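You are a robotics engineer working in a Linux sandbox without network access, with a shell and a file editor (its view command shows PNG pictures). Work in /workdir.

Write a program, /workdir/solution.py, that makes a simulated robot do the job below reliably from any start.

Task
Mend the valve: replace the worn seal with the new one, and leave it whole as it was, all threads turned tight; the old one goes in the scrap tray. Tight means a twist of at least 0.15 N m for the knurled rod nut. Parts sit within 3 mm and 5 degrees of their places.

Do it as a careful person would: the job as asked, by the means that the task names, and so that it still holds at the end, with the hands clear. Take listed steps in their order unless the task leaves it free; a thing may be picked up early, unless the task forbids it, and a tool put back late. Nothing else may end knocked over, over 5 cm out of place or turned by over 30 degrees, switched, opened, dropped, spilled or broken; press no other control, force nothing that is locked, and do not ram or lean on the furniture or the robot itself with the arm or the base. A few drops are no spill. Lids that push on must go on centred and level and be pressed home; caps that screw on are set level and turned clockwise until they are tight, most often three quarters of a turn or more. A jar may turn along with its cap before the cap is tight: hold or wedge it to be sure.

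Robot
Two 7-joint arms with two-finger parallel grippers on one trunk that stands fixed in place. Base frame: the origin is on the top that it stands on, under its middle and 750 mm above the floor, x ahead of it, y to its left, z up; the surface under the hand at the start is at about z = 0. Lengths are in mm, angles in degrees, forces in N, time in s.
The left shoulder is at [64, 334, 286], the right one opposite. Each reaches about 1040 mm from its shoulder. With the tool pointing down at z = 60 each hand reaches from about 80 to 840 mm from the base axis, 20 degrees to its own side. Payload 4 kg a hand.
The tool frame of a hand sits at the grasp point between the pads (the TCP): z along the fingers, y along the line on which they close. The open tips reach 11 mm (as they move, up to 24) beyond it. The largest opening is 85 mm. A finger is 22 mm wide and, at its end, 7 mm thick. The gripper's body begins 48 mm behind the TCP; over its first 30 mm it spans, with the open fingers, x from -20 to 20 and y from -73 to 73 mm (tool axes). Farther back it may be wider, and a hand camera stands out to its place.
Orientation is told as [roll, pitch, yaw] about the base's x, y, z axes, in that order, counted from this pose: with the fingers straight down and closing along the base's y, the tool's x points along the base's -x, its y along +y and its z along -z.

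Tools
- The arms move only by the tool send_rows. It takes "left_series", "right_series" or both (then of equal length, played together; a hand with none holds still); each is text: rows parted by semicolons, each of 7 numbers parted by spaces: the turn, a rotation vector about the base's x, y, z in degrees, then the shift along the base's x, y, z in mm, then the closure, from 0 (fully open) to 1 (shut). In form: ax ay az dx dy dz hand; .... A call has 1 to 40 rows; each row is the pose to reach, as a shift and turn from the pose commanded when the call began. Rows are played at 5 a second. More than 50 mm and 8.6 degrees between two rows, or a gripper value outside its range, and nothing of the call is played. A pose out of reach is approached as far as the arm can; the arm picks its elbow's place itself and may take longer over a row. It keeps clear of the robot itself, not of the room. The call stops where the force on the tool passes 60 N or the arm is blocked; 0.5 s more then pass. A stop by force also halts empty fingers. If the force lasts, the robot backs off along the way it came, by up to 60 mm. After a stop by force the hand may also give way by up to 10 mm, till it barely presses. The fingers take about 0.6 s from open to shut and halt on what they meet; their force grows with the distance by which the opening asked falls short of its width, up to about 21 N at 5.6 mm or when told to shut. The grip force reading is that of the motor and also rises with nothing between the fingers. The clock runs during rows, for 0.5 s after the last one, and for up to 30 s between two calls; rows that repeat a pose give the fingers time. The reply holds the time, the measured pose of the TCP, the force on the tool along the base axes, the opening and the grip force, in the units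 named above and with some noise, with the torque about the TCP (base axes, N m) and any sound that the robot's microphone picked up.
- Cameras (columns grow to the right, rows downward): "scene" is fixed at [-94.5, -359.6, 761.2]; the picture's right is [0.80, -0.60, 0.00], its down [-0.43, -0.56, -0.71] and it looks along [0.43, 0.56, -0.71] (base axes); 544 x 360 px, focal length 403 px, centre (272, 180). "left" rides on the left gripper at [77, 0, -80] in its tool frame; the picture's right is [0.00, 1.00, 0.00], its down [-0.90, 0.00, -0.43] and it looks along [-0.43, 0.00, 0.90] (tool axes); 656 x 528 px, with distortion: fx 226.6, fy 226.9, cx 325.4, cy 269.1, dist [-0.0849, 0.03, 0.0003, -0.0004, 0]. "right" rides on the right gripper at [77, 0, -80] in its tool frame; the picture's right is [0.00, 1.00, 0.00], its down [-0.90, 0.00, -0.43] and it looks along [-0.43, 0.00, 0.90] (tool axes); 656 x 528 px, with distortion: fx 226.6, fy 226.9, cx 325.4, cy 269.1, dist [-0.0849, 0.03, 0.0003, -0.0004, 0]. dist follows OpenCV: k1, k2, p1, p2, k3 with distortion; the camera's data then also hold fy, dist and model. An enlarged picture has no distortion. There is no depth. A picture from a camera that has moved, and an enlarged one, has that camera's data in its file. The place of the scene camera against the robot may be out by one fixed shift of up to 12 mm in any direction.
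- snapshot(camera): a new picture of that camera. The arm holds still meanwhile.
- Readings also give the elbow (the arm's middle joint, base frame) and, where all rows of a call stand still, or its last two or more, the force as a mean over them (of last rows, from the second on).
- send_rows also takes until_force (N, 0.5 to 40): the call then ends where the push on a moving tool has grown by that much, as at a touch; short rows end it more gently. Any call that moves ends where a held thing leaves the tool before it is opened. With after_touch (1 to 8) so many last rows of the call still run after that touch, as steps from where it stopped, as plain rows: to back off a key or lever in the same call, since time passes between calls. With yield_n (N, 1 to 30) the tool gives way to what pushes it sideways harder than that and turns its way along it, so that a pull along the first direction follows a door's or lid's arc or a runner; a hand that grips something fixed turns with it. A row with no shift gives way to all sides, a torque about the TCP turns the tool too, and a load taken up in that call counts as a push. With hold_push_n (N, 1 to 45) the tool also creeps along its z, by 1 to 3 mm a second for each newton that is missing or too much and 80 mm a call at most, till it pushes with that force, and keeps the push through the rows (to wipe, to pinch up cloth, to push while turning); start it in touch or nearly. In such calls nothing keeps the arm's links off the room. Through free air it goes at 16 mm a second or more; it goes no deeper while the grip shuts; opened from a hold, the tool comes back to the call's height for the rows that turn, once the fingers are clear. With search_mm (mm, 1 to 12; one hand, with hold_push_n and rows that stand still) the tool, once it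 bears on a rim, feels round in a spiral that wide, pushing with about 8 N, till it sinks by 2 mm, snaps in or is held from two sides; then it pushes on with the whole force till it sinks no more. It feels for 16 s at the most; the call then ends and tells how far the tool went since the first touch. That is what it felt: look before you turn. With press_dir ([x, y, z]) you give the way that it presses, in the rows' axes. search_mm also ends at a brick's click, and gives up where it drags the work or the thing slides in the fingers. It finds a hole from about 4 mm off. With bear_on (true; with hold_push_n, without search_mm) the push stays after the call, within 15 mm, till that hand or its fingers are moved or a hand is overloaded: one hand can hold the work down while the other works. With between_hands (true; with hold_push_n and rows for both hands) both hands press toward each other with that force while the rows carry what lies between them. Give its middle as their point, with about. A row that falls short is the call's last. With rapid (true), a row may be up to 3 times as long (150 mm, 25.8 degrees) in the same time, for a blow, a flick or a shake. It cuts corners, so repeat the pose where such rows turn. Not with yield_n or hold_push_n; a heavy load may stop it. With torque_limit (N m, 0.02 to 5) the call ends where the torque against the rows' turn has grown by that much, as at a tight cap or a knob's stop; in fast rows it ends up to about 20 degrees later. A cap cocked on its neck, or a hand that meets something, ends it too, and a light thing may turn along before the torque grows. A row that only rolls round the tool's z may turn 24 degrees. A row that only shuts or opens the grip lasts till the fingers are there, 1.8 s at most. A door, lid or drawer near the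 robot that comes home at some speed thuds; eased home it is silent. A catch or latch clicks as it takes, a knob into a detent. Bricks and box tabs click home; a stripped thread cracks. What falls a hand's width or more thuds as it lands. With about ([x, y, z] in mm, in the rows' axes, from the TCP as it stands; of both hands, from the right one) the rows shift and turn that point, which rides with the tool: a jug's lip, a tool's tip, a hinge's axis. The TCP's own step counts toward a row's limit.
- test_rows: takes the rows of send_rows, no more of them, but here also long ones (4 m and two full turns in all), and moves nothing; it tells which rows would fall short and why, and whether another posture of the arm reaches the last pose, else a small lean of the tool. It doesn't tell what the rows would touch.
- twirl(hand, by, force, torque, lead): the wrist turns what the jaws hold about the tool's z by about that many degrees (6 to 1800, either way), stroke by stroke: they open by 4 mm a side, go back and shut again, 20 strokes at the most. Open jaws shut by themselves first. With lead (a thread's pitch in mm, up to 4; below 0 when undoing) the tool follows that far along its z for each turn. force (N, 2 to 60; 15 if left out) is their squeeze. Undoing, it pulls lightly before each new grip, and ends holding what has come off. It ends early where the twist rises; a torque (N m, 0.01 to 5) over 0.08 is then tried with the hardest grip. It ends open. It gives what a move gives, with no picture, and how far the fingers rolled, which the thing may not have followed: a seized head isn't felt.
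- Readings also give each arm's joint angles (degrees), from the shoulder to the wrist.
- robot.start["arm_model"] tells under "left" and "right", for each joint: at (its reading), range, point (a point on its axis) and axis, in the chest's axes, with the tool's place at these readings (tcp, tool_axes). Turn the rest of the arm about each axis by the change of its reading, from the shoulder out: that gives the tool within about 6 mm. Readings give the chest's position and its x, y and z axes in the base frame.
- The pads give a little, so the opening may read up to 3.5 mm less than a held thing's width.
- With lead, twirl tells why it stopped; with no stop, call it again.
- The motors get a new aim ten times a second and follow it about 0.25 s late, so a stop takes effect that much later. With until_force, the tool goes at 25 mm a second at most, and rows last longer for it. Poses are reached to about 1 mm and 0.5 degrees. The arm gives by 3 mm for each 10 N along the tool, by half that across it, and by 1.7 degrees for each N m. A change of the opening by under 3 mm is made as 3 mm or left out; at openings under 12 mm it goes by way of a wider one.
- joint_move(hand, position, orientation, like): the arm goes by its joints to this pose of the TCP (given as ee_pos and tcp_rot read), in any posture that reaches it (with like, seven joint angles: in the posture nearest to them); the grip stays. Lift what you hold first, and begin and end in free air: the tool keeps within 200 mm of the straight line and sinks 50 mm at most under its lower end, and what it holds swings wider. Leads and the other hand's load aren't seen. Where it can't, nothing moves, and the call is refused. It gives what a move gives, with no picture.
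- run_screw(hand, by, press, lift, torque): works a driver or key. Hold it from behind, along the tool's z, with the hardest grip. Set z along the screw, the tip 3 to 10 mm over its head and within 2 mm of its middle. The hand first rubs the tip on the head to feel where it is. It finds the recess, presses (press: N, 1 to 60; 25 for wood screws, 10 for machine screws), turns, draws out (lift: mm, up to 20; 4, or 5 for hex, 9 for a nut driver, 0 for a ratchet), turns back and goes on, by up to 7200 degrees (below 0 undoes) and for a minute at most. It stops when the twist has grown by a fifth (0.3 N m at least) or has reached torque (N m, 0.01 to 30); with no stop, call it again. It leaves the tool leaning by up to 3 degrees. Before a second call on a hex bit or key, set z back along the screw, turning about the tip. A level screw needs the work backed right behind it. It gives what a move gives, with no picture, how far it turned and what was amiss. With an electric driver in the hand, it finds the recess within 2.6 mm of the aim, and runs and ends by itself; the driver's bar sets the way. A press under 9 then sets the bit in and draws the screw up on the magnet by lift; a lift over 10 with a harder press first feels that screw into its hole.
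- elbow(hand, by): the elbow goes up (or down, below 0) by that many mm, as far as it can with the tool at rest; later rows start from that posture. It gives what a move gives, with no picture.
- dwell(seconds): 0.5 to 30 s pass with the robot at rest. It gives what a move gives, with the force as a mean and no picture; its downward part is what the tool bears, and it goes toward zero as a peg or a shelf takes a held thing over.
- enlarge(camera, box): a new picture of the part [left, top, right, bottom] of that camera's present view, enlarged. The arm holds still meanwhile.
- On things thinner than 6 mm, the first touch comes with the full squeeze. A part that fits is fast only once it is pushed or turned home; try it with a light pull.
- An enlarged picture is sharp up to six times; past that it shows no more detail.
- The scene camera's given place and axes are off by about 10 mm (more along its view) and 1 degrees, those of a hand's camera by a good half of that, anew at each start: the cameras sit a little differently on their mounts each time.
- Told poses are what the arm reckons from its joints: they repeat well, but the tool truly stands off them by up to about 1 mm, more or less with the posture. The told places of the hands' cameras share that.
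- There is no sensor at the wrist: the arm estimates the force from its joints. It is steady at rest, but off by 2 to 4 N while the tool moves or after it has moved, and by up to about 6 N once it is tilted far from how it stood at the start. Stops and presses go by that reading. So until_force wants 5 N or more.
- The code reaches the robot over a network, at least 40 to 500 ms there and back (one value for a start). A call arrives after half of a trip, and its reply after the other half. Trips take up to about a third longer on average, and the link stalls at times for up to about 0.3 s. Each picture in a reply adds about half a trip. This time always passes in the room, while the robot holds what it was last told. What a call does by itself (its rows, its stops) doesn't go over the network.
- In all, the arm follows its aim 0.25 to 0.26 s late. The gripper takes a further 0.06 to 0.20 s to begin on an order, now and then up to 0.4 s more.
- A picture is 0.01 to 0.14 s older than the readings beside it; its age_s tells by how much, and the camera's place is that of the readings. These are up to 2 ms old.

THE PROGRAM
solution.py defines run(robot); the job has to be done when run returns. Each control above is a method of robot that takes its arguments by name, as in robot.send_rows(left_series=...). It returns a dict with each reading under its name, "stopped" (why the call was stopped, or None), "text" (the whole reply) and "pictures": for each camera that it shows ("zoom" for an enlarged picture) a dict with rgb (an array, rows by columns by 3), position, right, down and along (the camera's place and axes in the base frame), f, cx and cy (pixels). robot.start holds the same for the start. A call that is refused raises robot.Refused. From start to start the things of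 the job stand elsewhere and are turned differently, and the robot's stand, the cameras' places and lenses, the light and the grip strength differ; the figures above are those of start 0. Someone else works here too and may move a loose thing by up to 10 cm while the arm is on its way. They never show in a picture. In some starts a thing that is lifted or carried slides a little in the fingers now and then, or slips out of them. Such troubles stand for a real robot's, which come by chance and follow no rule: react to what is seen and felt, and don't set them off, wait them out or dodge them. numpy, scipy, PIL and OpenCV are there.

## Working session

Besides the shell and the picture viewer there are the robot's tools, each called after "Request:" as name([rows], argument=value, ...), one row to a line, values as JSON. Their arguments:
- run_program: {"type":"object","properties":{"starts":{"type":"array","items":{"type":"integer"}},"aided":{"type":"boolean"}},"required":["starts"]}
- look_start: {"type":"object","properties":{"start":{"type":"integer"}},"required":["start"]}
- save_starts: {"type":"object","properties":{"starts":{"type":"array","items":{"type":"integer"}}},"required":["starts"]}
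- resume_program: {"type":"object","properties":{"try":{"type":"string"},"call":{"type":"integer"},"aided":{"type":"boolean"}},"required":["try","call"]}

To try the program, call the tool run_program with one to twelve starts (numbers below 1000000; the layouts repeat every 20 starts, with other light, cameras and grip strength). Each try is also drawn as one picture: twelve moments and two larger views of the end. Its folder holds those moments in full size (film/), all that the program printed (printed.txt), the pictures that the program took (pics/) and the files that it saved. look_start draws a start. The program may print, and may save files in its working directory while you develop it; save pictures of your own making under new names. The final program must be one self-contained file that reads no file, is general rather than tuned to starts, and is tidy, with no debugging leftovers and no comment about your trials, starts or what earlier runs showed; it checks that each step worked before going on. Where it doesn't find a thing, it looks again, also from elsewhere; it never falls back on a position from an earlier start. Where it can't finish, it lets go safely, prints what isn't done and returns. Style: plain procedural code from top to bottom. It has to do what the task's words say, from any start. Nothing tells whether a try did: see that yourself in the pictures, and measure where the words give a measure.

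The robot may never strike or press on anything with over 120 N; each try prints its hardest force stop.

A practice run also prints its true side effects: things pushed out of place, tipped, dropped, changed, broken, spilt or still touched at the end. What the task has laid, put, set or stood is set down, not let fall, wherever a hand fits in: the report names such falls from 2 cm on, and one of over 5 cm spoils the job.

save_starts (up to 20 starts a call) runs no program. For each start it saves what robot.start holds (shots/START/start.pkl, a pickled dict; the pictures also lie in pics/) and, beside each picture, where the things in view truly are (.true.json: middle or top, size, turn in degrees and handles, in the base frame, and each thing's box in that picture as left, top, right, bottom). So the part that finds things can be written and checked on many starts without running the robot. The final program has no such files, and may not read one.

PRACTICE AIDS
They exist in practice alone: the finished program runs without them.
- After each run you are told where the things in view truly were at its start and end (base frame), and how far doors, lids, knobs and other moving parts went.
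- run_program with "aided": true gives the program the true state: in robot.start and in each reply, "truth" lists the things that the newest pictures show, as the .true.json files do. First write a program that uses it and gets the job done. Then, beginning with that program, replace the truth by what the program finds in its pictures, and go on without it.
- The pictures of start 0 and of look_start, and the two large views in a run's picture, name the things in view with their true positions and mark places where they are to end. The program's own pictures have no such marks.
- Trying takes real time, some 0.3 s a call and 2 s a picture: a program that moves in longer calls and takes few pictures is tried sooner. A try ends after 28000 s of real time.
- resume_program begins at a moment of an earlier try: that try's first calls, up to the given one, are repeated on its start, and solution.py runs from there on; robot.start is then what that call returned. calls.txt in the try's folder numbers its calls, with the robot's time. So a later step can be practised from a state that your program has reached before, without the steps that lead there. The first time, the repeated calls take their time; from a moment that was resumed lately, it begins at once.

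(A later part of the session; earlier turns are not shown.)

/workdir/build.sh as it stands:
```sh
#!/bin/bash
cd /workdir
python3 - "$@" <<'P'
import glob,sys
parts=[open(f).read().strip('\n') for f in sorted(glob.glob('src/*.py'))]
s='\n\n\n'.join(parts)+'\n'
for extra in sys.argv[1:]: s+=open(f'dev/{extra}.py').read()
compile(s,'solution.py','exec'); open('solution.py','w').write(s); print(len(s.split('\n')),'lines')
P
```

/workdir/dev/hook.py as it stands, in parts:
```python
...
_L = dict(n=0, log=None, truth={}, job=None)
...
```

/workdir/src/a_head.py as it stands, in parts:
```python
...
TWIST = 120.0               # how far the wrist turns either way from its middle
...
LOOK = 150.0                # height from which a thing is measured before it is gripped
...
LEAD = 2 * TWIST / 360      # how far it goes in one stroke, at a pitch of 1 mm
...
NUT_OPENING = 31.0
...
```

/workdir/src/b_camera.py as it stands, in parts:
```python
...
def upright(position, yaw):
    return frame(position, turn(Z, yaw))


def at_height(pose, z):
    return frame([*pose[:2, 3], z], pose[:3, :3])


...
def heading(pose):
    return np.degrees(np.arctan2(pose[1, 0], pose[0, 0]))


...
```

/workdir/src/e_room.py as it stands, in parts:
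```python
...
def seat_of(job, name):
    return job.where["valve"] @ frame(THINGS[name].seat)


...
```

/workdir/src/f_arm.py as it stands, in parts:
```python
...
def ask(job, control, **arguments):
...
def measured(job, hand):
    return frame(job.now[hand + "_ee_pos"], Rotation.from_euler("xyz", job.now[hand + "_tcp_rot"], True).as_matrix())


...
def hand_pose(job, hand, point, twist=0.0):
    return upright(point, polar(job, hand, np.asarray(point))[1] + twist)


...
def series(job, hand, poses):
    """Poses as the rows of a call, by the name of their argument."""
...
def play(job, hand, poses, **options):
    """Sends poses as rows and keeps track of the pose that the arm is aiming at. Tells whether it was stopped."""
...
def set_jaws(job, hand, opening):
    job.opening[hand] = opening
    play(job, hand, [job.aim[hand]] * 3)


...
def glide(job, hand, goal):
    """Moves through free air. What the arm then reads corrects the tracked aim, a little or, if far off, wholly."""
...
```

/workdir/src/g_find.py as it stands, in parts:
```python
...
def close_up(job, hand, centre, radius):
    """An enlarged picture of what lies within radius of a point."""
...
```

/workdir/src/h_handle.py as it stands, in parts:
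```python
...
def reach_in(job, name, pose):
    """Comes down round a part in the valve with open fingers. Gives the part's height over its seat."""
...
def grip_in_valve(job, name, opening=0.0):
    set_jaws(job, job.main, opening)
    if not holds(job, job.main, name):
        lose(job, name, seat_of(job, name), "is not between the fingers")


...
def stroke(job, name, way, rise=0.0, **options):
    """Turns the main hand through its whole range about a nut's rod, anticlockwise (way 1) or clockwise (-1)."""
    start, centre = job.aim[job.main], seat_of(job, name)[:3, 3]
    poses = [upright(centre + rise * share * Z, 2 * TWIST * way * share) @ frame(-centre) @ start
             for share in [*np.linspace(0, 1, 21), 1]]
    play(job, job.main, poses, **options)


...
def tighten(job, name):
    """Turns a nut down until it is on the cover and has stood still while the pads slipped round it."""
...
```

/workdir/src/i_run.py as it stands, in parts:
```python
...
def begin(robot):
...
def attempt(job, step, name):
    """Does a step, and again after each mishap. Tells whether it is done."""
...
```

Request:
run_program(starts=[107,108,109,111,112,113,114,118])

```text
start 107: the program ran to its end; ended at 1138 s after 482 calls; force stops 0; side effects: none; picture: runs/021_start107/film.png
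truly, at the start (base frame, mm): new seal middle [275.0, 146.0, 7.0], turned 147.0 degrees; air barrel middle [190.0, 72.0, 60.0], turned -90.0 degrees; brass piston middle [190.0, 72.0, 76.0], turned -90.0 degrees; end cover middle [190.0, 72.0, 82.0], turned -90.0 degrees; knurled rod nut middle [190.0, 98.0, 97.0], turned -90.0 degrees; knurled rod nut middle [190.0, 46.0, 97.0], turned -90.0 degrees; scrap tray top [285.0, -161.0, 4.0], turned -74.0 degrees; valve leaflet middle [485.0, -18.0, 133.0], turned -84.0 degrees; scrap tray middle [285.0, -161.0, 20.0], turned -74.0 degrees; parts box middle [640.0, 542.0, 23.0], turned -97.0 degrees
truly, at the end (base frame, mm): new seal middle [190.0, 72.0, 49.0], turned 177.0 degrees; air barrel middle [190.0, 72.0, 60.0], turned -90.0 degrees; brass piston middle [190.0, 72.0, 76.0], turned -15.0 degrees; end cover middle [190.0, 72.0, 82.0], turned -90.0 degrees; knurled rod nut middle [190.0, 98.0, 97.0], turned 141.0 degrees; knurled rod nut middle [190.0, 46.0, 97.0], turned 127.0 degrees; worn seal middle [288.0, -161.0, 11.0], turned -164.0 degrees; scrap tray top [285.0, -161.0, 4.0], turned -74.0 degrees; supply carton middle [615.0, -408.0, 55.0], turned -87.0 degrees
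The valve is mended, its nuts are tight and the worn seal is in the scrap tray.
END calls 482 t 1138.2 main right

start 108: the program ran to its end; ended at 1230 s after 506 calls; force stops 0; side effects: none; picture: runs/021_start108/film.png
truly, at the start (base frame, mm): new seal middle [303.0, -128.0, 7.0], turned -178.0 degrees; air barrel middle [240.0, -28.0, 60.0], turned -90.0 degrees; brass piston middle [240.0, -28.0, 76.0], turned -90.0 degrees; end cover middle [240.0, -28.0, 82.0], turned -90.0 degrees; knurled rod nut middle [240.0, -2.0, 97.0], turned -90.0 degrees; knurled rod nut middle [240.0, -54.0, 97.0], turned -90.0 degrees; scrap tray top [267.0, -295.0, 4.0], turned -106.0 degrees; valve leaflet middle [509.0, -17.0, 133.0], turned -111.0 degrees; scrap tray middle [267.0, -295.0, 20.0], turned -106.0 degrees
truly, at the end (base frame, mm): air barrel middle [240.0, -28.0, 60.0], turned -90.0 degrees; brass piston middle [240.0, -28.0, 76.0], turned 178.0 degrees; end cover middle [240.0, -28.0, 82.0], turned -90.0 degrees; knurled rod nut middle [240.0, -2.0, 97.0], turned 138.0 degrees; knurled rod nut middle [240.0, -54.0, 97.0], turned 146.0 degrees; worn seal middle [269.0, -296.0, 11.0], turned -16.0 degrees; scrap tray top [267.0, -295.0, 4.0], turned -106.0 degrees
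[call 311] Mishap: the piston has slid in the fingers.
The valve is mended, its nuts are tight and the worn seal is in the scrap tray.
END calls 506 t 1230.0 main left

start 109: the program ran to its end; ended at 1123 s after 506 calls; force stops 0; side effects: none; picture: runs/021_start109/film.png
truly, at the start (base frame, mm): new seal middle [127.0, 179.0, 7.0], turned 139.0 degrees; air barrel middle [190.0, 72.0, 60.0], turned -90.0 degrees; brass piston middle [190.0, 72.0, 76.0], turned -90.0 degrees; end cover middle [190.0, 72.0, 82.0], turned -90.0 degrees; knurled rod nut middle [190.0, 98.0, 97.0], turned -90.0 degrees; knurled rod nut middle [190.0, 46.0, 97.0], turned -90.0 degrees; scrap tray top [261.0, -170.0, 4.0], turned -72.0 degrees; valve leaflet middle [505.0, -33.0, 133.0], turned -98.0 degrees; parts box middle [640.0, 542.0, 23.0], turned -97.0 degrees; scrap tray middle [261.0, -170.0, 20.0], turned -72.0 degrees
truly, at the end (base frame, mm): new seal middle [190.0, 72.0, 49.0], turned 19.0 degrees; air barrel middle [190.0, 72.0, 60.0], turned -90.0 degrees; brass piston middle [190.0, 72.0, 76.0], turned -89.0 degrees; end cover middle [190.0, 72.0, 82.0], turned -90.0 degrees; knurled rod nut middle [190.0, 98.0, 97.0], turned 132.0 degrees; knurled rod nut middle [190.0, 46.0, 97.0], turned -176.0 degrees; worn seal middle [263.0, -170.0, 11.0], turned 18.0 degrees; scrap tray top [261.0, -170.0, 4.0], turned -72.0 degrees; supply carton middle [615.0, -408.0, 55.0], turned -87.0 degrees
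The valve is mended, its nuts are tight and the worn seal is in the scrap tray.
END calls 506 t 1123.0 main left

start 111: the program ran to its end; ended at 1095 s after 493 calls; force stops 0; side effects: none; picture: runs/021_start111/film.png
truly, at the start (base frame, mm): new seal middle [274.0, 212.0, 7.0], turned -11.0 degrees; air barrel middle [240.0, 72.0, 60.0], turned -90.0 degrees; brass piston middle [240.0, 72.0, 76.0], turned -90.0 degrees; end cover middle [240.0, 72.0, 82.0], turned -90.0 degrees; knurled rod nut middle [240.0, 98.0, 97.0], turned -90.0 degrees; knurled rod nut middle [240.0, 46.0, 97.0], turned -90.0 degrees; scrap tray top [175.0, -152.0, 4.0], turned -129.0 degrees; valve leaflet middle [486.0, 68.0, 133.0], turned -99.0 degrees; scrap tray middle [175.0, -152.0, 20.0], turned -129.0 degrees
truly, at the end (base frame, mm): new seal middle [240.0, 72.0, 49.0], turned -176.0 degrees; air barrel middle [240.0, 72.0, 60.0], turned -90.0 degrees; brass piston middle [240.0, 72.0, 76.0], turned 180.0 degrees; end cover middle [240.0, 72.0, 82.0], turned -90.0 degrees; knurled rod nut middle [240.0, 98.0, 97.0], turned 126.0 degrees; knurled rod nut middle [240.0, 46.0, 97.0], turned -99.0 degrees; worn seal middle [176.0, -153.0, 11.0], turned -39.0 degrees; scrap tray top [175.0, -152.0, 4.0], turned -129.0 degrees
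The valve is mended, its nuts are tight and the worn seal is in the scrap tray.
END calls 493 t 1094.8 main left

start 112: the program ran to its end; ended at 1057 s after 470 calls; force stops 0; side effects: none; picture: runs/021_start112/film.png
truly, at the start (base frame, mm): new seal middle [230.0, 177.0, 7.0], turned -143.0 degrees; air barrel middle [240.0, 22.0, 60.0], turned -90.0 degrees; brass piston middle [240.0, 22.0, 76.0], turned -90.0 degrees; end cover middle [240.0, 22.0, 82.0], turned -90.0 degrees; knurled rod nut middle [240.0, 48.0, 97.0], turned -90.0 degrees; knurled rod nut middle [240.0, -4.0, 97.0], turned -90.0 degrees; scrap tray top [301.0, -184.0, 4.0], turned -58.0 degrees; scrap tray middle [301.0, -184.0, 20.0], turned -58.0 degrees; valve leaflet middle [563.0, 91.0, 133.0], turned -77.0 degrees; supply carton middle [665.0, -458.0, 55.0], turned -87.0 degrees
truly, at the end (base frame, mm): new seal middle [240.0, 22.0, 49.0], turned -128.0 degrees; air barrel middle [240.0, 22.0, 60.0], turned -90.0 degrees; brass piston middle [240.0, 22.0, 76.0], turned -90.0 degrees; end cover middle [240.0, 22.0, 82.0], turned -90.0 degrees; knurled rod nut middle [240.0, 48.0, 97.0], turned -129.0 degrees; knurled rod nut middle [240.0, -4.0, 97.0], turned 136.0 degrees; worn seal middle [302.0, -183.0, 11.0], turned -148.0 degrees; scrap tray top [301.0, -184.0, 4.0], turned -58.0 degrees
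The valve is mended, its nuts are tight and the worn seal is in the scrap tray.
END calls 470 t 1056.8 main right

start 113: the program ran to its end; ended at 1130 s after 494 calls; force stops 0; side effects: none; picture: runs/021_start113/film.png
truly, at the start (base frame, mm): new seal middle [243.0, 100.0, 7.0], turned 80.0 degrees; air barrel middle [240.0, -28.0, 60.0], turned -90.0 degrees; brass piston middle [240.0, -28.0, 76.0], turned -90.0 degrees; end cover middle [240.0, -28.0, 82.0], turned -90.0 degrees; knurled rod nut middle [240.0, -2.0, 97.0], turned -90.0 degrees; knurled rod nut middle [240.0, -54.0, 97.0], turned -90.0 degrees; scrap tray top [292.0, -220.0, 4.0], turned -64.0 degrees; valve leaflet middle [506.0, 96.0, 133.0], turned -84.0 degrees; scrap tray middle [292.0, -220.0, 20.0], turned -64.0 degrees
truly, at the end (base frame, mm): new seal middle [240.0, -28.0, 49.0], turned 34.0 degrees; air barrel middle [240.0, -28.0, 60.0], turned -90.0 degrees; brass piston middle [240.0, -28.0, 76.0], turned -90.0 degrees; end cover middle [240.0, -29.0, 82.0], turned -90.0 degrees; knurled rod nut middle [240.0, -2.0, 97.0], turned 129.0 degrees; knurled rod nut middle [240.0, -54.0, 97.0], turned 152.0 degrees; worn seal middle [291.0, -221.0, 11.0], turned -155.0 degrees; scrap tray top [292.0, -220.0, 4.0], turned -64.0 degrees
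The valve is mended, its nuts are tight and the worn seal is in the scrap tray.
END calls 494 t 1129.9 main left

start 114: the program ran to its end; ended at 1113 s after 488 calls; force stops 0; side effects: none; picture: runs/021_start114/film.png
truly, at the start (base frame, mm): new seal middle [154.0, 181.0, 7.0], turned -77.0 degrees; air barrel middle [190.0, -28.0, 60.0], turned -90.0 degrees; brass piston middle [190.0, -28.0, 76.0], turned -90.0 degrees; end cover middle [190.0, -28.0, 82.0], turned -90.0 degrees; knurled rod nut middle [190.0, -2.0, 97.0], turned -90.0 degrees; knurled rod nut middle [190.0, -54.0, 97.0], turned -90.0 degrees; scrap tray top [245.0, -183.0, 4.0], turned -87.0 degrees; valve leaflet middle [481.0, 36.0, 133.0], turned -75.0 degrees; scrap tray middle [245.0, -183.0, 20.0], turned -87.0 degrees; supply carton middle [615.0, -508.0, 55.0], turned -87.0 degrees
truly, at the end (base frame, mm): new seal middle [190.0, -28.0, 49.0], turned 28.0 degrees; air barrel middle [190.0, -28.0, 60.0], turned -90.0 degrees; brass piston middle [190.0, -28.0, 76.0], turned -180.0 degrees; end cover middle [190.0, -29.0, 82.0], turned -90.0 degrees; knurled rod nut middle [190.0, -2.0, 97.0], turned -1.0 degrees; knurled rod nut middle [190.0, -54.0, 97.0], turned -78.0 degrees; worn seal middle [248.0, -184.0, 11.0], turned 4.0 degrees; scrap tray top [245.0, -183.0, 4.0], turned -87.0 degrees; supply carton middle [615.0, -508.0, 55.0], turned -87.0 degrees
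The valve is mended, its nuts are tight and the worn seal is in the scrap tray.
END calls 488 t 1112.7 main left

start 118: the program ran to its end; ended at 1162 s after 510 calls; force stops 0; side effects: none; picture: runs/021_start118/film.png
truly, at the start (base frame, mm): new seal middle [261.0, 161.0, 7.0], turned -147.0 degrees; air barrel middle [190.0, 72.0, 60.0], turned -90.0 degrees; brass piston middle [190.0, 72.0, 76.0], turned -90.0 degrees; end cover middle [190.0, 72.0, 82.0], turned -90.0 degrees; knurled rod nut middle [190.0, 98.0, 97.0], turned -90.0 degrees; knurled rod nut middle [190.0, 46.0, 97.0], turned -90.0 degrees; scrap tray top [174.0, -206.0, 4.0], turned -57.0 degrees; valve leaflet middle [493.0, -42.0, 133.0], turned -69.0 degrees; scrap tray middle [174.0, -206.0, 20.0], turned -57.0 degrees; supply carton middle [615.0, -408.0, 55.0], turned -87.0 degrees
truly, at the end (base frame, mm): new seal middle [190.0, 72.0, 49.0], turned -146.0 degrees; air barrel middle [190.0, 72.0, 60.0], turned -90.0 degrees; brass piston middle [190.0, 72.0, 76.0], turned -90.0 degrees; end cover middle [190.0, 72.0, 82.0], turned -90.0 degrees; knurled rod nut middle [190.0, 98.0, 97.0], turned 130.0 degrees; knurled rod nut middle [190.0, 46.0, 97.0], turned 144.0 degrees; worn seal middle [175.0, -206.0, 11.0], turned 78.0 degrees; scrap tray top [174.0, -206.0, 4.0], turned -57.0 degrees; supply carton middle [615.0, -408.0, 55.0], turned -87.0 degrees
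The valve is mended, its nuts are tight and the worn seal is in the scrap tray.
END calls 510 t 1162.1 main right
```

View /workdir/runs/021_start114/film.png

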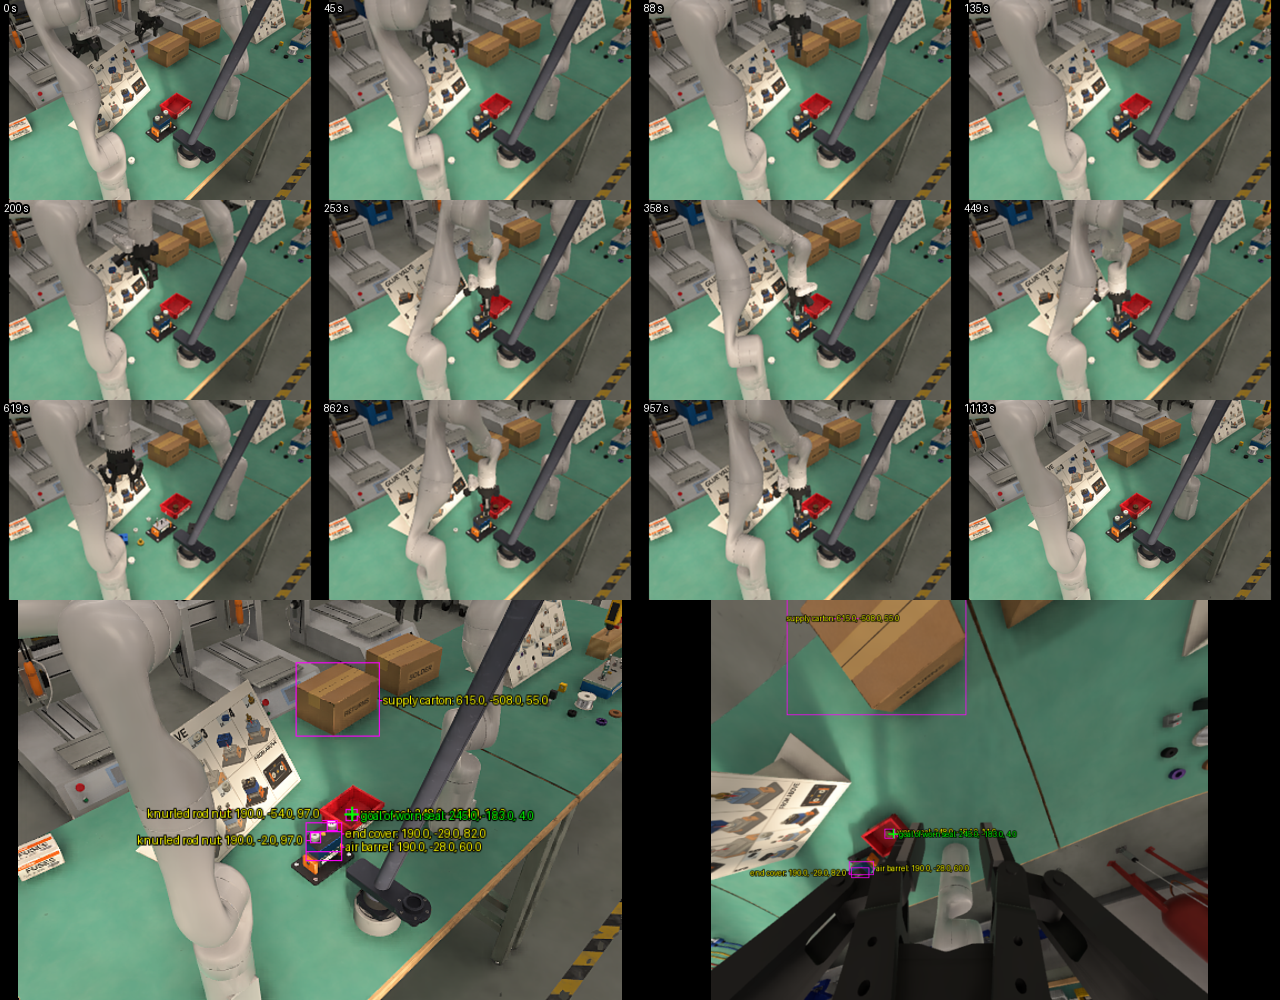

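```bash
cd /workdir && awk '/>> tighten/{p=1} p' runs/021_start114/log.txt | grep -v enlarge | head -150 | tail -60 | cut -c1-130
```

```text
432 send l hold_p=6 t969 | 189.7 -2.2 121.6 | -0.1 -0.1 -8.9 F -1.0 0.7 5.6 Tz -0.02 w 22.0 25.4 q 24 -68 48 72
433 send l t971 | 189.7 -2.2 121.6 | 0.0 -0.1 -9.0 F -0.9 -0.9 0.0 Tz -0.01 w 30.8 0.0 q 24 -68 48 72
434 send l t972 | 189.3 -1.9 149.0 | -0.1 -0.1 -9.0 F -0.9 -0.6 0.2 Tz -0.15 w 30.8 0.1 q 22 -71 44 75
>> tighten second nut
435 send l t973 | 189.1 -2.0 148.7 | -0.1 -0.1 -9.0 F -0.6 -0.6 0.1 Tz -0.13 w 30.8 0.0 q 22 -71 44 75
436 send l t980 | 189.6 -2.4 149.0 | 0.0 -0.1 -128.4 F -1.1 -1.8 -0.3 Tz -0.1 w 30.8 0.1 q 63 -7 3 -123
     fit 189.52 -2.62 93.00 y-90.1 t0.0 -> 189.52 -2.62 95.40 y-90.1 t0.0 q0.84
     look second nut OK 
438 send l until_=8 t983 | 189.6 -2.8 121.5 | 0.0 -0.1 -128.5 F -1.0 -0.7 0.9 Tz 0.06 w 30.8 0.1 q 63 -7 4 -124
439 send l t984 | 190.0 -3.2 121.6 | 0.0 -0.1 -128.5 F -0.9 -0.8 0.8 Tz 0.03 w 21.7 25.3 q 63 -7 4 -124
440 send l t989 | 189.9 -2.0 120.8 | 0.0 0.0 -8.8 F 0.2 2.7 0.2 Tz -0.07 w 21.7 25.1 q 22 -71 51 68
     fit 189.52 -2.62 95.40 y-90.1 t0.0 -> 189.52 -2.62 94.64 y-90.1 t0.0 q0.67
     look second nut OK 
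442 send l t991 | 189.2 -2.9 120.9 | 0.0 0.0 -8.8 F -0.8 0.1 -0.3 Tz -0.17 w 30.8 0.1 q 23 -71 51 68
443 send l t996 | 189.5 -2.7 120.7 | 0.2 -0.1 -128.6 F -1.0 -0.9 0.7 Tz -0.17 w 30.8 0.1 q 63 -7 4 -124
444 send l t998 | 189.9 -3.0 121.0 | -0.1 -0.1 -128.6 F -0.7 -1.1 0.4 Tz -0.11 w 22.0 24.9 q 63 -7 4 -124
445 send l t1003 | 190.0 -2.0 120.3 | 0.2 0.0 -9.0 F -0.1 2.0 0.4 Tz 0.12 w 22.0 25.4 q 23 -71 51 69
     fit 189.52 -2.62 94.64 y-90.1 t0.0 -> 189.52 -2.62 94.45 y-90.1 t0.0 q0.68
     look second nut OK 
447 send l t1005 | 189.1 -2.7 120.4 | 0.2 0.0 -8.5 F -1.0 -0.4 0.1 Tz 0.03 w 30.8 0.0 q 23 -71 51 68
448 send l t1010 | 189.6 -2.9 120.9 | -0.1 0.1 -128.4 F -1.2 -0.4 0.7 Tz 0.11 w 30.8 0.1 q 64 -6 4 -124
449 send l t1012 | 190.1 -3.2 121.1 | 0.0 0.0 -128.4 F -1.1 -0.2 3.2 Tz 0.08 w 22.0 25.4 q 64 -6 4 -124
450 send l t1017 | 189.7 -2.1 120.4 | 0.0 -0.2 -8.9 F 0.9 1.7 0.8 Tz -0.1 w 22.0 25.4 q 23 -71 51 68
     fit 189.52 -2.62 94.45 y-90.1 t0.0 -> 189.52 -2.62 93.37 y-90.1 t0.0 q0.73
     look second nut OK 
452 send l t1018 | 189.8 -2.6 119.5 | 0.1 0.2 -8.7 F -0.7 -1.0 0.3 Tz 0.01 w 30.8 0.0 q 23 -71 51 68
453 send l t1024 | 190.0 -2.8 119.5 | 0.2 -0.1 -128.4 F -1.1 -0.9 0.8 Tz -0.03 w 30.8 0.1 q 64 -6 4 -124
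454 send l t1026 | 190.1 -2.8 119.4 | 0.2 -0.1 -128.4 F -1.2 -0.8 0.9 Tz -0.01 w 21.7 25.0 q 64 -6 4 -124
455 send l t1031 | 189.9 -2.3 118.9 | 0.1 0.1 -8.8 F -0.3 2.0 1.5 Tz -0.01 w 21.7 25.2 q 23 -71 51 68
     fit 189.52 -2.62 93.37 y-90.1 t0.0 -> 189.52 -2.62 92.91 y-90.1 t0.0 q0.79
     look second nut OK 
457 send l t1033 | 189.2 -2.8 118.9 | 0.0 0.1 -8.8 F -1.0 -0.5 1.2 Tz -0.01 w 30.8 0.2 q 23 -71 51 68
458 send l t1038 | 189.7 -3.0 119.3 | 0.2 -0.2 -128.6 F -0.4 -0.6 0.4 Tz 0.17 w 30.8 0.1 q 64 -6 4 -124
459 send l t1040 | 190.0 -3.2 119.4 | 0.2 -0.2 -128.7 F -0.1 -0.9 0.6 Tz 0.2 w 22.0 25.1 q 64 -6 4 -124
460 send l t1045 | 190.0 -2.2 118.6 | 0.0 -0.1 -8.8 F -1.6 3.5 0.4 Tz -0.15 w 22.0 25.3 q 23 -71 51 68
     fit 189.52 -2.62 92.91 y-90.1 t0.0 -> 189.52 -2.62 92.25 y-90.1 t0.0 q0.73
     look second nut OK 
462 send l t1047 | 189.1 -2.8 118.5 | 0.1 -0.1 -8.7 F -2.1 0.5 0.3 Tz -0.14 w 30.8 0.0 q 23 -71 51 68
463 send l t1052 | 189.9 -3.0 118.4 | 0.0 0.0 -128.4 F -1.9 -1.0 0.3 Tz 0.03 w 30.8 0.0 q 64 -6 4 -124
464 send l t1054 | 190.0 -3.0 118.5 | 0.0 0.0 -128.5 F -1.8 -1.0 0.5 Tz 0.04 w 22.0 25.7 q 64 -6 4 -124
465 send l t1059 | 189.7 -2.1 118.0 | 0.1 0.1 -8.9 F -0.4 2.8 0.5 Tz -0.07 w 22.0 25.1 q 23 -71 51 68
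     fit 189.52 -2.62 92.25 y-90.1 t0.0 -> 189.52 -2.62 91.35 y-90.1 t0.0 q0.72
     look second nut OK 
467 send l t1061 | 189.8 -3.2 117.3 | 0.1 0.1 -8.5 F -1.4 0.2 0.2 Tz -0.1 w 30.8 0.0 q 23 -71 51 68
468 send l t1066 | 189.6 -2.9 117.7 | 0.0 0.2 -128.6 F 0.0 -0.8 1.3 Tz 0.02 w 30.8 0.1 q 63 -7 4 -124
469 send l t1067 | 190.0 -3.1 117.7 | 0.0 0.2 -128.6 F 0.1 -1.0 1.4 Tz 0.02 w 21.7 25.6 q 63 -7 4 -124
470 send l t1072 | 189.7 -2.2 116.8 | 0.1 -0.1 -8.9 F -1.5 3.2 0.1 Tz 0.03 w 21.7 25.2 q 23 -71 52 68
     fit 189.52 -2.62 91.35 y-90.1 t0.0 -> 189.52 -2.62 90.38 y-90.1 t0.0 q0.76
     look second nut OK 
472 send l t1074 | 189.8 -2.6 116.8 | 0.1 -0.1 -8.4 F -1.2 -0.7 0.2 Tz -0.03 w 30.8 0.1 q 23 -71 52 67
473 send l t1079 | 189.8 -3.0 116.4 | 0.2 0.0 -128.7 F -0.8 -1.2 0.1 Tz 0.11 w 30.8 0.1 q 65 -5 3 -123
474 send l t1081 | 189.9 -2.9 116.4 | 0.2 0.1 -128.8 F -0.8 -1.1 0.2 Tz 0.12 w 22.0 25.2 q 65 -5 3 -123
475 send l t1086 | 190.1 -2.0 115.6 | 0.0 -0.2 -8.5 F 0.3 2.4 -0.1 Tz 0.05 w 22.0 26.0 q 23 -71 52 67
     fit 189.52 -2.62 90.38 y-90.1 t0.0 -> 189.52 -2.62 90.28 y-90.1 t0.0 q0.71
     look second nut OK 
477 send l t1088 | 189.9 -3.0 116.2 | 0.0 -0.2 -8.6 F -0.7 -0.2 -0.5 Tz -0.04 w 30.8 0.1 q 23 -71 52 67
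478 send l t1093 | 189.5 -2.8 116.5 | 0.2 0.0 -128.6 F -2.0 -1.6 0.1 Tz -0.01 w 30.8 0.0 q 65 -5 4 -124
479 send l t1095 | 189.9 -3.0 116.5 | 0.2 0.0 -128.7 F -1.6 -1.9 0.1 Tz -0.09 w 22.0 25.4 q 65 -5 4 -124
480 send l t1100 | 189.9 -2.2 116.4 | 0.2 0.1 -8.7 F -3.0 2.6 0.0 Tz 0.04 w 21.7 24.9 q 23 -70 51 68
     fit 189.52 -2.62 90.28 y-90.1 t0.0 -> 189.52 -2.62 90.10 y-90.1 t0.0 q0.72
```

```bash
cd /workdir && cat > dev/twist.py <<'E'
import re,glob,sys,numpy as np
for f in sorted(sum([glob.glob(f'/workdir/runs/{p}*/log.txt') for p in sys.argv[1:]],[])):
    L=open(f).read().split('\n'); out=[]
    for i,l in enumerate(L):
        if l.startswith('>> tighten'):
            S=[]; j=i+1
            while j<len(L) and not L[j].startswith('>>'): j+=1
            B=[x for x in L[i+1:j] if ' send ' in x or x.strip().startswith('fit')]
            def rd(x):
                m=re.search(r'\| \S+ \S+ (\S+) F .* Tz (\S+) w (\S+) (\S+)',x); return [float(v) for v in m.groups()]
            for k,x in enumerate(B):
                if x.strip().startswith('fit') and k>2 and k+1<len(B) and 'send' in B[k+1] and 'send' in B[k-2] and 'send' in B[k-1]:
                    a,b,c=rd(B[k-2]),rd(B[k-1]),rd(B[k+1])
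                    if b[3]>10: S.append((float(x.split('->')[1].split()[2])-90,((b[0]-a[0])%360)-120,b[1],b[3]))
            S=np.array(S)
            if len(S)>4: out.append('N%d grip%.0f free lag%.2f T%.2f | last lag %s T %s h %s'%(len(S),S[-1,3],S[:-3,1].mean(),S[:-3,2].mean(),np.round(S[-3:,1],1),S[-3:,2],np.round(S[-3:,0],1)))
    print(f.split('/')[-2]); [print('  ',o) for o in out]
E
python3 dev/twist.py 021 017
```

```text
017_start1
   N10 grip30 free lag-0.00 T0.08 | last lag [ 0.3 -0.1 -0.2] T [ 0.19 -0.05  0.12] h [0.1 0.1 0.1]
   N10 grip30 free lag-0.11 T0.05 | last lag [-0.1 -0.3  0.1] T [ 0.27 -0.02  0.28] h [0.4 0.3 0.3]
017_start15
   N10 grip26 free lag-0.11 T-0.02 | last lag [-0.   0.1 -0.2] T [ 0.03  0.   -0.06] h [ 0.   0.  -0.2]
   N10 grip25 free lag0.09 T0.04 | last lag [0.2 0.2 0.3] T [-0.01  0.23  0.18] h [-0.2  0.   0.1]
017_start16
   N10 grip20 free lag0.14 T-0.02 | last lag [ 0.2  0.1 -0.2] T [ 0.03  0.03 -0.03] h [0.3 0.2 0. ]
   N10 grip21 free lag-0.13 T0.02 | last lag [ 0.1 -0.3  0.1] T [0.04 0.08 0.13] h [0.1 0.3 0.3]
017_start17
   N10 grip37 free lag-0.33 T0.04 | last lag [0.  0.5 0.2] T [ 0.19 -0.07  0.1 ] h [ 0.2  0.2 -0.1]
   N10 grip37 free lag-0.10 T0.02 | last lag [0.4 0.5 0.4] T [-0.03  0.05  0.15] h [0.1 0.  0. ]
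017_start2
   N10 grip32 free lag-0.17 T0.02 | last lag [ 0.1 -0.1  0.4] T [-0.03  0.23  0.11] h [0.7 0.6 0.5]
   N10 grip32 free lag-0.11 T0.09 | last lag [0.  0.1 0.3] T [0.03 0.37 0.22] h [0.8 0.5 0.6]
017_start4
   N10 grip22 free lag-0.09 T0.03 | last lag [ 0.   0.  -0.3] T [0.03 0.08 0.03] h [0.4 0.2 0.5]
   N10 grip23 free lag-0.07 T0.04 | last lag [-0.2 -0.1  0.2] T [0.15 0.1  0.21] h [0.4 0.5 0.3]
021_start107
   N10 grip39 free lag-0.03 T-0.07 | last lag [0.1 0.3 0.1] T [-0.18 -0.04  0.13] h [-0.1 -0.1  0.4]
   N10 grip38 free lag-0.14 T-0.07 | last lag [ 0.   0.3 -0.2] T [ 0.07  0.04 -0.12] h [0.2 0.  0. ]
021_start108
   N9 grip31 free lag-0.03 T-0.10 | last lag [-0.2  0.   0.1] T [ 0.01 -0.03 -0.1 ] h [0.4 0.1 0.2]
   N10 grip31 free lag-0.16 T-0.01 | last lag [0.  0.5 0.5] T [ 0.02  0.09 -0.01] h [ 0.1 -0.   0. ]
021_start109
   N10 grip43 free lag-0.04 T-0.05 | last lag [0.2 0.  0.2] T [0.04 0.04 0.18] h [-0.4 -0.1 -0.2]
   N10 grip42 free lag-0.10 T-0.06 | last lag [-0.3 -0.1 -0.1] T [-0.04 -0.08  0.02] h [-0.2 -0.3 -0. ]
021_start111
   N10 grip26 free lag-0.31 T0.08 | last lag [-0.2 -0.1  0.2] T [0.25 0.2  0.16] h [-0.3 -0.6 -0.2]
   N10 grip26 free lag-0.10 T0.09 | last lag [ 0.1 -0.2 -0.2] T [0.14 0.15 0.03] h [-0.4 -0.5 -0.5]
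021_start112
   N10 grip33 free lag-0.31 T-0.08 | last lag [-0.1 -0.2  0.3] T [-0.08 -0.11 -0.03] h [-0.2 -0.5 -0.4]
   N10 grip33 free lag-0.01 T-0.07 | last lag [0.1 0.  0. ] T [-0.11  0.06 -0.16] h [ 0.1 -0.2 -0.3]
021_start113
   N10 grip22 free lag-0.11 T-0.03 | last lag [-0.1 -0.4  0.1] T [-0.07  0.16  0.3 ] h [0.4 0.4 0.5]
   N9 grip22 free lag-0.07 T0.02 | last lag [-0.3 -0.2  0.3] T [-0.02  0.01  0.09] h [ 0.7 -0.1  0.4]
021_start114
   N10 grip25 free lag-0.31 T0.01 | last lag [-0.  -0.1 -0. ] T [0.13 0.06 0.09] h [0.1 0.2 0.1]
   N9 grip25 free lag-0.35 T-0.05 | last lag [-0.3  0.3 -0. ] T [0.03 0.05 0.04] h [0.4 0.3 0.1]
021_start118
   N10 grip37 free lag0.00 T-0.08 | last lag [-0.   0.2  0.1] T [-0.02 -0.04 -0.03] h [ 0.  -0.2  0.2]
   N11 grip39 free lag-0.19 T-0.12 | last lag [0.1 0.2 0.5] T [ 0.03 -0.01  0.14] h [-0.1 -0.4 -0.5]
```

```bash
cd /workdir && cat > dev/x_twist.py <<'E'


def run(robot):
    job = begin(robot)
    attempt(job, get_ready, 'things'); hand = job.main
    def yaw(name):
        seat = seat_of(job, name); close_up(job, hand, seat[:3, 3], 30)
        T = [t for t in _L['T'] if 'nut' in t[0] and np.linalg.norm(np.array(t[1][:2]) - seat[:2, 3]) < 8]
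        return T[0][2] if T else None
    def tw(name, torque, by=60):
        seat = seat_of(job, name)
        set_jaws(job, hand, NUT_OPENING); glide(job, hand, hand_pose(job, hand, seat[:3, 3] + 27 * Z, 40))
        r = ask(job, 'twirl', hand=hand, by=by, torque=torque, lead=1, force=30); job.aim[hand] = measured(job, hand)
        txt = ' '.join(l for l in r['text'].split('\n') if not l.startswith(('left_', 'right_', 'chest', 'time_s', 'left joints', 'right joints')))
        print('  twirl', torque, 'yaw', yaw(name), txt[:230])
    name = 'first nut'; seat = seat_of(job, name)
    set_jaws(job, hand, NUT_OPENING); reach_in(job, name, hand_pose(job, hand, seat[:3, 3], -TWIST)); print('orig', yaw(name))
    for k in range(3):
        grip_in_valve(job, name); stroke(job, name, 1, LEAD); g = job.now[hand + '_grip_force']; set_jaws(job, hand, NUT_OPENING); stroke(job, name, -1)
    print('loosened', yaw(name), 'grip', g)
    glide(job, hand, at_height(job.aim[hand], LOOK)); tighten(job, name); print('mine', yaw(name))
    reach_in(job, name, hand_pose(job, hand, seat[:3, 3], 40))
    for t in (0.15, 0.25, 0.5): tw(name, t)
    glide(job, hand, at_height(job.aim[hand], LOOK))
    name = 'second nut'; seat = seat_of(job, name)
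    set_jaws(job, hand, NUT_OPENING); reach_in(job, name, hand_pose(job, hand, seat[:3, 3], -TWIST)); print('orig', yaw(name))
    grip_in_valve(job, name); glide(job, hand, upright(job.aim[hand][:3, 3], heading(job.aim[hand]) + 40)); print('loosened', yaw(name))
    for t in (0.1, 0.15, 0.2, 0.3, 0.5): tw(name, t, 90)
E
./build.sh hook x_twist
```

```text
1471 lines
```

Request:
run_program(starts=[16,109], aided=true)

```text
start 16: the program ran to its end; ended at 547 s after 188 calls; force stops 0; side effects: none; picture: runs/022_start16/film.png
truly, at the start (base frame, mm): new seal middle [172.0, 222.0, 7.0], turned -122.0 degrees; air barrel middle [190.0, -28.0, 60.0], turned -90.0 degrees; brass piston middle [190.0, -28.0, 76.0], turned -90.0 degrees; end cover middle [190.0, -28.0, 82.0], turned -90.0 degrees; knurled rod nut middle [190.0, -2.0, 97.0], turned -90.0 degrees; knurled rod nut middle [190.0, -54.0, 97.0], turned -90.0 degrees; scrap tray top [182.0, -188.0, 4.0], turned -70.0 degrees; valve leaflet middle [446.0, -68.0, 133.0], turned -101.0 degrees; parts box middle [640.0, 442.0, 23.0], turned -97.0 degrees; scrap tray middle [182.0, -188.0, 20.0], turned -70.0 degrees
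truly, at the end (base frame, mm): new seal middle [172.0, 222.0, 7.0], turned -122.0 degrees; air barrel middle [190.0, -28.0, 60.0], turned -90.0 degrees; brass piston middle [190.0, -28.0, 76.0], turned -90.0 degrees; end cover middle [190.0, -28.0, 82.0], turned -90.0 degrees; knurled rod nut middle [190.0, -2.0, 97.0], turned -99.0 degrees; knurled rod nut middle [190.0, -54.0, 97.0], turned -100.0 degrees; scrap tray top [182.0, -188.0, 4.0], turned -70.0 degrees; scrap tray middle [182.0, -188.0, 20.0], turned -70.0 degrees; valve leaflet middle [446.0, -68.0, 133.0], turned -101.0 degrees; supply carton middle [615.0, -508.0, 55.0], turned -87.0 degrees
orig -90.0
loosened -90.0 grip 21.0
mine -99.0
  twirl 0.15 yaw -99.0 fingers rolled: 2.0 strokes: 2 stopped: the twist at the wrist rose to the torque asked for
  twirl 0.25 yaw -99.0 fingers rolled: 60.0 strokes: 1
  twirl 0.5 yaw -99.0 fingers rolled: 60.0 strokes: 1
orig -90.0
loosened -50.0
  twirl 0.1 yaw -88.0 fingers rolled: 32.0 strokes: 2 stopped: the twist at the wrist rose to the torque asked for
  twirl 0.15 yaw -100.0 fingers rolled: 90.0 strokes: 3
  twirl 0.2 yaw -100.0 fingers rolled: 1.0 strokes: 2 stopped: the twist at the wrist rose to the torque asked for
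  twirl 0.3 yaw -100.0 fingers rolled: 90.0 strokes: 2
  twirl 0.5 yaw -100.0 fingers rolled: 90.0 strokes: 2

start 109: the program ran to its end; ended at 483 s after 186 calls; force stops 0; side effects: none; picture: runs/022_start109/film.png
truly, at the start (base frame, mm): new seal middle [127.0, 179.0, 7.0], turned 139.0 degrees; air barrel middle [190.0, 72.0, 60.0], turned -90.0 degrees; brass piston middle [190.0, 72.0, 76.0], turned -90.0 degrees; end cover middle [190.0, 72.0, 82.0], turned -90.0 degrees; knurled rod nut middle [190.0, 98.0, 97.0], turned -90.0 degrees; knurled rod nut middle [190.0, 46.0, 97.0], turned -90.0 degrees; scrap tray top [261.0, -170.0, 4.0], turned -72.0 degrees; valve leaflet middle [505.0, -33.0, 133.0], turned -98.0 degrees; parts box middle [640.0, 542.0, 23.0], turned -97.0 degrees; scrap tray middle [261.0, -170.0, 20.0], turned -72.0 degrees
truly, at the end (base frame, mm): new seal middle [127.0, 179.0, 7.0], turned 139.0 degrees; air barrel middle [190.0, 72.0, 60.0], turned -90.0 degrees; brass piston middle [190.0, 72.0, 76.0], turned -90.0 degrees; end cover middle [190.0, 72.0, 82.0], turned -90.0 degrees; knurled rod nut middle [190.0, 98.0, 97.0], turned -108.0 degrees; knurled rod nut middle [190.0, 46.0, 97.0], turned -111.0 degrees; scrap tray top [261.0, -170.0, 4.0], turned -72.0 degrees; scrap tray middle [261.0, -170.0, 20.0], turned -72.0 degrees; valve leaflet middle [505.0, -33.0, 133.0], turned -98.0 degrees; supply carton middle [615.0, -408.0, 55.0], turned -87.0 degrees
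orig -90.0
loosened -90.0 grip 42.3
mine -110.0
  twirl 0.15 yaw -103.0 fingers rolled: 1.0 strokes: 2 stopped: the twist at the wrist rose to the torque asked for
  twirl 0.25 yaw -108.0 fingers rolled: 60.0 strokes: 3
  twirl 0.5 yaw -108.0 fingers rolled: 60.0 strokes: 1
orig -90.0
loosened -50.0
  twirl 0.1 yaw -94.0 fingers rolled: 41.0 strokes: 2 stopped: the twist at the wrist rose to the torque asked for
  twirl 0.15 yaw -107.0 fingers rolled: 22.0 strokes: 2 stopped: the twist at the wrist rose to the torque asked for
  twirl 0.2 yaw -110.0 fingers rolled: 90.0 strokes: 3
  twirl 0.3 yaw -111.0 fingers rolled: 67.0 strokes: 4 stopped: the twist at the wrist rose to the torque asked for
  twirl 0.5 yaw -111.0 fingers rolled: 90.0 strokes: 2
```

```bash
cd /workdir; grep -l -i "crack" runs/*/log.txt runs/*/calls.txt 2>/dev/null | head; for r in 021_start109 021_start107 021_start108 021_start113; do echo $r; awk '/>> tighten/{p=1} p' runs/$r/log.txt | grep " send " | sed -n 4,7p | cut -c1-110; grep -A3 ">> take_hold" runs/$r/log.txt | head -0;  awk '/>> unscrew/{p=1} p' runs/$r/log.txt | grep " send " | sed -n 5,6p | cut -c1-110; done; grep -n "twirl" runs/022_start16/log.txt | cut -c1-150
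```

```text
021_start109
381 send l t808 | 189.8 97.4 122.6 | 0.0 0.1 -120.8 F -0.8 -1.1 3.1 Tz 0.05 w 21.7 42.4 q 51 -11 5 -125
382 send l t813 | 190.6 97.6 122.1 | 0.3 0.1 -0.6 F 1.5 -1.1 5.1 Tz 0.09 w 21.7 42.0 q 7 -75 46 67
384 send l t815 | 190.7 97.6 122.1 | 0.2 0.2 -0.6 F -0.7 -3.3 1.8 Tz 0.1 w 31.5 0.0 q 7 -75 46 67
385 send l t820 | 189.7 97.3 121.5 | 0.3 0.1 -120.5 F 0.2 -1.4 -2.3 Tz -0.03 w 31.5 0.1 q 54 -8 4 -125
96 send l until_=8 t210 | 189.8 98.1 117.0 | 0.1 -0.2 -0.6 F -1.7 -2.5 0.9 Tz -0.07 w 30.8 0.1 q 29 -39 21 97
97 send l t211 | 189.8 97.8 117.1 | 0.1 -0.2 -0.6 F -1.9 -1.2 2.6 Tz 0.03 w 22.0 42.3 q 29 -39 21 97
021_start107
354 send r t795 | 190.1 45.9 122.9 | 0.1 0.2 11.0 F 1.0 -0.8 2.1 Tz -0.06 w 21.6 39.1 q 25 -84 61 62
355 send r t800 | 190.3 46.1 122.2 | 0.1 0.1 130.5 F -0.4 -0.7 2.8 Tz 0.02 w 21.6 38.9 q 53 -25 17 -136
357 send r t802 | 190.5 45.9 122.0 | -0.3 0.1 130.7 F 0.3 -0.4 -2.0 Tz 0.01 w 31.7 0.1 q 53 -25 17 -137
358 send r t807 | 190.4 45.5 120.8 | 0.0 0.4 10.6 F -0.1 -0.7 -1.3 Tz -0.11 w 31.7 0.1 q 25 -83 62 62
87 send r t195 | 190.1 45.9 116.9 | -0.2 0.1 131.0 F 1.4 1.1 -0.8 Tz -0.14 w 22.1 40.3 q 47 -33 24 -143
88 send r t200 | 189.9 46.2 117.7 | -0.3 -0.2 10.8 F -0.1 0.3 -2.1 Tz -0.04 w 22.1 39.0 q 26 -87 65 58
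021_start108
386 send l t898 | 240.3 -1.4 122.6 | 0.2 -0.1 -121.2 F -1.2 -1.6 2.8 Tz -0.09 w 22.0 30.8 q 52 -13 8 -128
387 send l t904 | 239.9 -1.7 122.1 | 0.1 -0.1 -1.2 F -0.7 0.3 2.3 Tz -0.04 w 21.7 31.5 q 16 -76 55 65
389 send l t906 | 239.9 -1.7 122.0 | 0.1 -0.1 -1.1 F -0.2 0.2 1.8 Tz -0.01 w 31.2 0.0 q 16 -76 55 65
390 send l t911 | 240.3 -1.3 121.6 | 0.1 0.0 -121.1 F -0.1 -0.3 3.3 Tz -0.14 w 31.5 0.1 q 51 -13 9 -129
85 send l t197 | 240.1 -1.7 117.7 | -0.2 0.0 -1.6 F -0.2 0.7 3.2 Tz -0.04 w 22.0 32.1 q 37 -33 23 98
86 send l t203 | 240.2 -1.5 118.4 | 0.0 -0.2 -121.5 F 0.0 -2.7 2.9 Tz -0.01 w 22.0 32.0 q 85 32 -21 -99
021_start113
355 send l t785 | 239.9 -2.0 122.0 | 0.3 -0.2 -121.8 F 1.7 0.0 2.0 Tz 0.08 w 21.7 21.8 q 83 29 -18 -101
356 send l t786 | 239.9 -2.0 122.0 | 0.3 -0.2 -121.8 F 1.6 0.0 2.1 Tz 0.07 w 21.7 21.8 q 83 29 -18 -101
357 send l t792 | 240.0 -2.1 121.2 | 0.1 -0.1 -1.5 F 1.8 1.8 2.9 Tz 0.09 w 21.7 21.5 q 35 -37 25 95
359 send l t794 | 240.0 -2.1 121.2 | 0.1 -0.1 -1.4 F 1.7 1.4 2.8 Tz 0.12 w 30.8 0.1 q 35 -37 25 95
85 send l t188 | 240.2 -2.2 117.2 | 0.0 -0.1 -1.6 F 1.3 0.0 0.4 Tz -0.01 w 22.0 21.8 q 47 -20 14 107
86 send l t193 | 240.3 -2.0 117.7 | 0.0 -0.2 -121.6 F 0.4 0.3 1.4 Tz 0.01 w 21.7 21.5 q 94 46 -30 -89
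```

```bash
cd /workdir && for f in runs/0{09,10,11,12,13,14,15,16,17,18,19,20,21}_*/log.txt; do [ -f $f ] && echo -n "$(basename $(dirname $f) | sed 's/_start/:/')=$(grep -o "w 2[12]\.[0-9] [0-9.]*" $f | awk '{print $3}' | sort -n | awk '{a[NR]=$1} END{print a[int(NR*0.7)]}') "; done; echo
```

```text
011:0=20.9 011:1=38.9 011:2=32.9 012:0=20.9 012:3=27.9 012:5=44.9 013:0=20.9 013:3=27.9 013:5=44.7 014:0=20.9 014:2=32.9 014:4=22.9 015:1= 015:10= 015:6= 016:1= 016:10= 016:6= 017:1=38.8 017:15=32.8 017:16=20.8 017:17=37.9 017:2=32.8 017:4=22.8 018:11=28.9 018:12=37.9 018:13=23.9 018:14=32.9 018:18=40.9 018:7=36.0 018:8=27.0 018:9=33.0 019:27=29.9 019:28=28.9 019:29=41.0 019:31=31.0 020:19=29.9 020:27=30.0 020:28=28.9 020:29=41.0 020:31=30.9 020:32=34.9 021:107=39.8 021:108=31.7 021:109=42.8 021:111=26.8 021:112=34.8 021:113=21.8 021:114=25.8 021:118=38.8 
```

```bash
cd /workdir && cat > dev/x_twist.py <<'E'


def run(robot):
    job = begin(robot)
    attempt(job, get_ready, 'things'); hand = job.main
    name = 'first nut'; seat = seat_of(job, name)
    def yaw():
        close_up(job, hand, seat[:3, 3], 30)
        T = [t for t in _L['T'] if 'nut' in t[0] and np.linalg.norm(np.array(t[1][:2]) - seat[:2, 3]) < 8]
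        return T[0][2] if T else None
    def txt(r): return ' '.join(l for l in r['text'].split('\n') if not l.startswith(('left_', 'right_', 'chest', 'time_s', 'left joints', 'right joints')))
    set_jaws(job, hand, NUT_OPENING); reach_in(job, name, hand_pose(job, hand, seat[:3, 3], 0))
    start = job.aim[hand]
    for rep in range(2):
        grip_in_valve(job, name); f0 = job.now[hand + '_wrist_force'][2]; out = []
        print('grip', job.now[hand + '_grip_force'])
        for dz in (2, 4, 6, 8, 10, 12, 14):
            try: play(job, hand, [at_height(start, start[2, 3] + dz)] * 2)
            except Mishap as m: print(m); break
            out.append('%.1f/%.1f' % (job.now[hand + '_ee_pos'][2] - start[2, 3], f0 - job.now[hand + '_wrist_force'][2]))
        print('pull', *out)
        set_jaws(job, hand, NUT_OPENING); glide(job, hand, start)
    # torque_limit curve: slipping on the tight nut against turning in free air
    for gripped in (True, False):
        res = []
        for limit in (0.1, 0.15, 0.2, 0.25, 0.3, 0.4, 0.5, 0.6):
            hits = ''
            for rep in range(3):
                set_jaws(job, hand, NUT_OPENING); glide(job, hand, hand_pose(job, hand, start[:3, 3], 30))
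                if gripped: grip_in_valve(job, name)
                a = job.aim[hand]
                poses = [upright(a[:3, 3], heading(a) - k * 4) for k in range(1, 13)]
                r = ask(job, 'send_rows', **series(job, hand, poses), torque_limit=limit); job.aim[hand] = measured(job, hand)
                hits += 'X' if r['stopped'] else '.'
                if r['stopped'] and rep == 0 and limit == 0.1: print(txt(r)[:200])
            res.append('%.2f:%s' % (limit, hits))
        print('gripped' if gripped else 'free', *res, 'yaw', yaw())
E
./build.sh hook x_twist
```

```text
1480 lines
```

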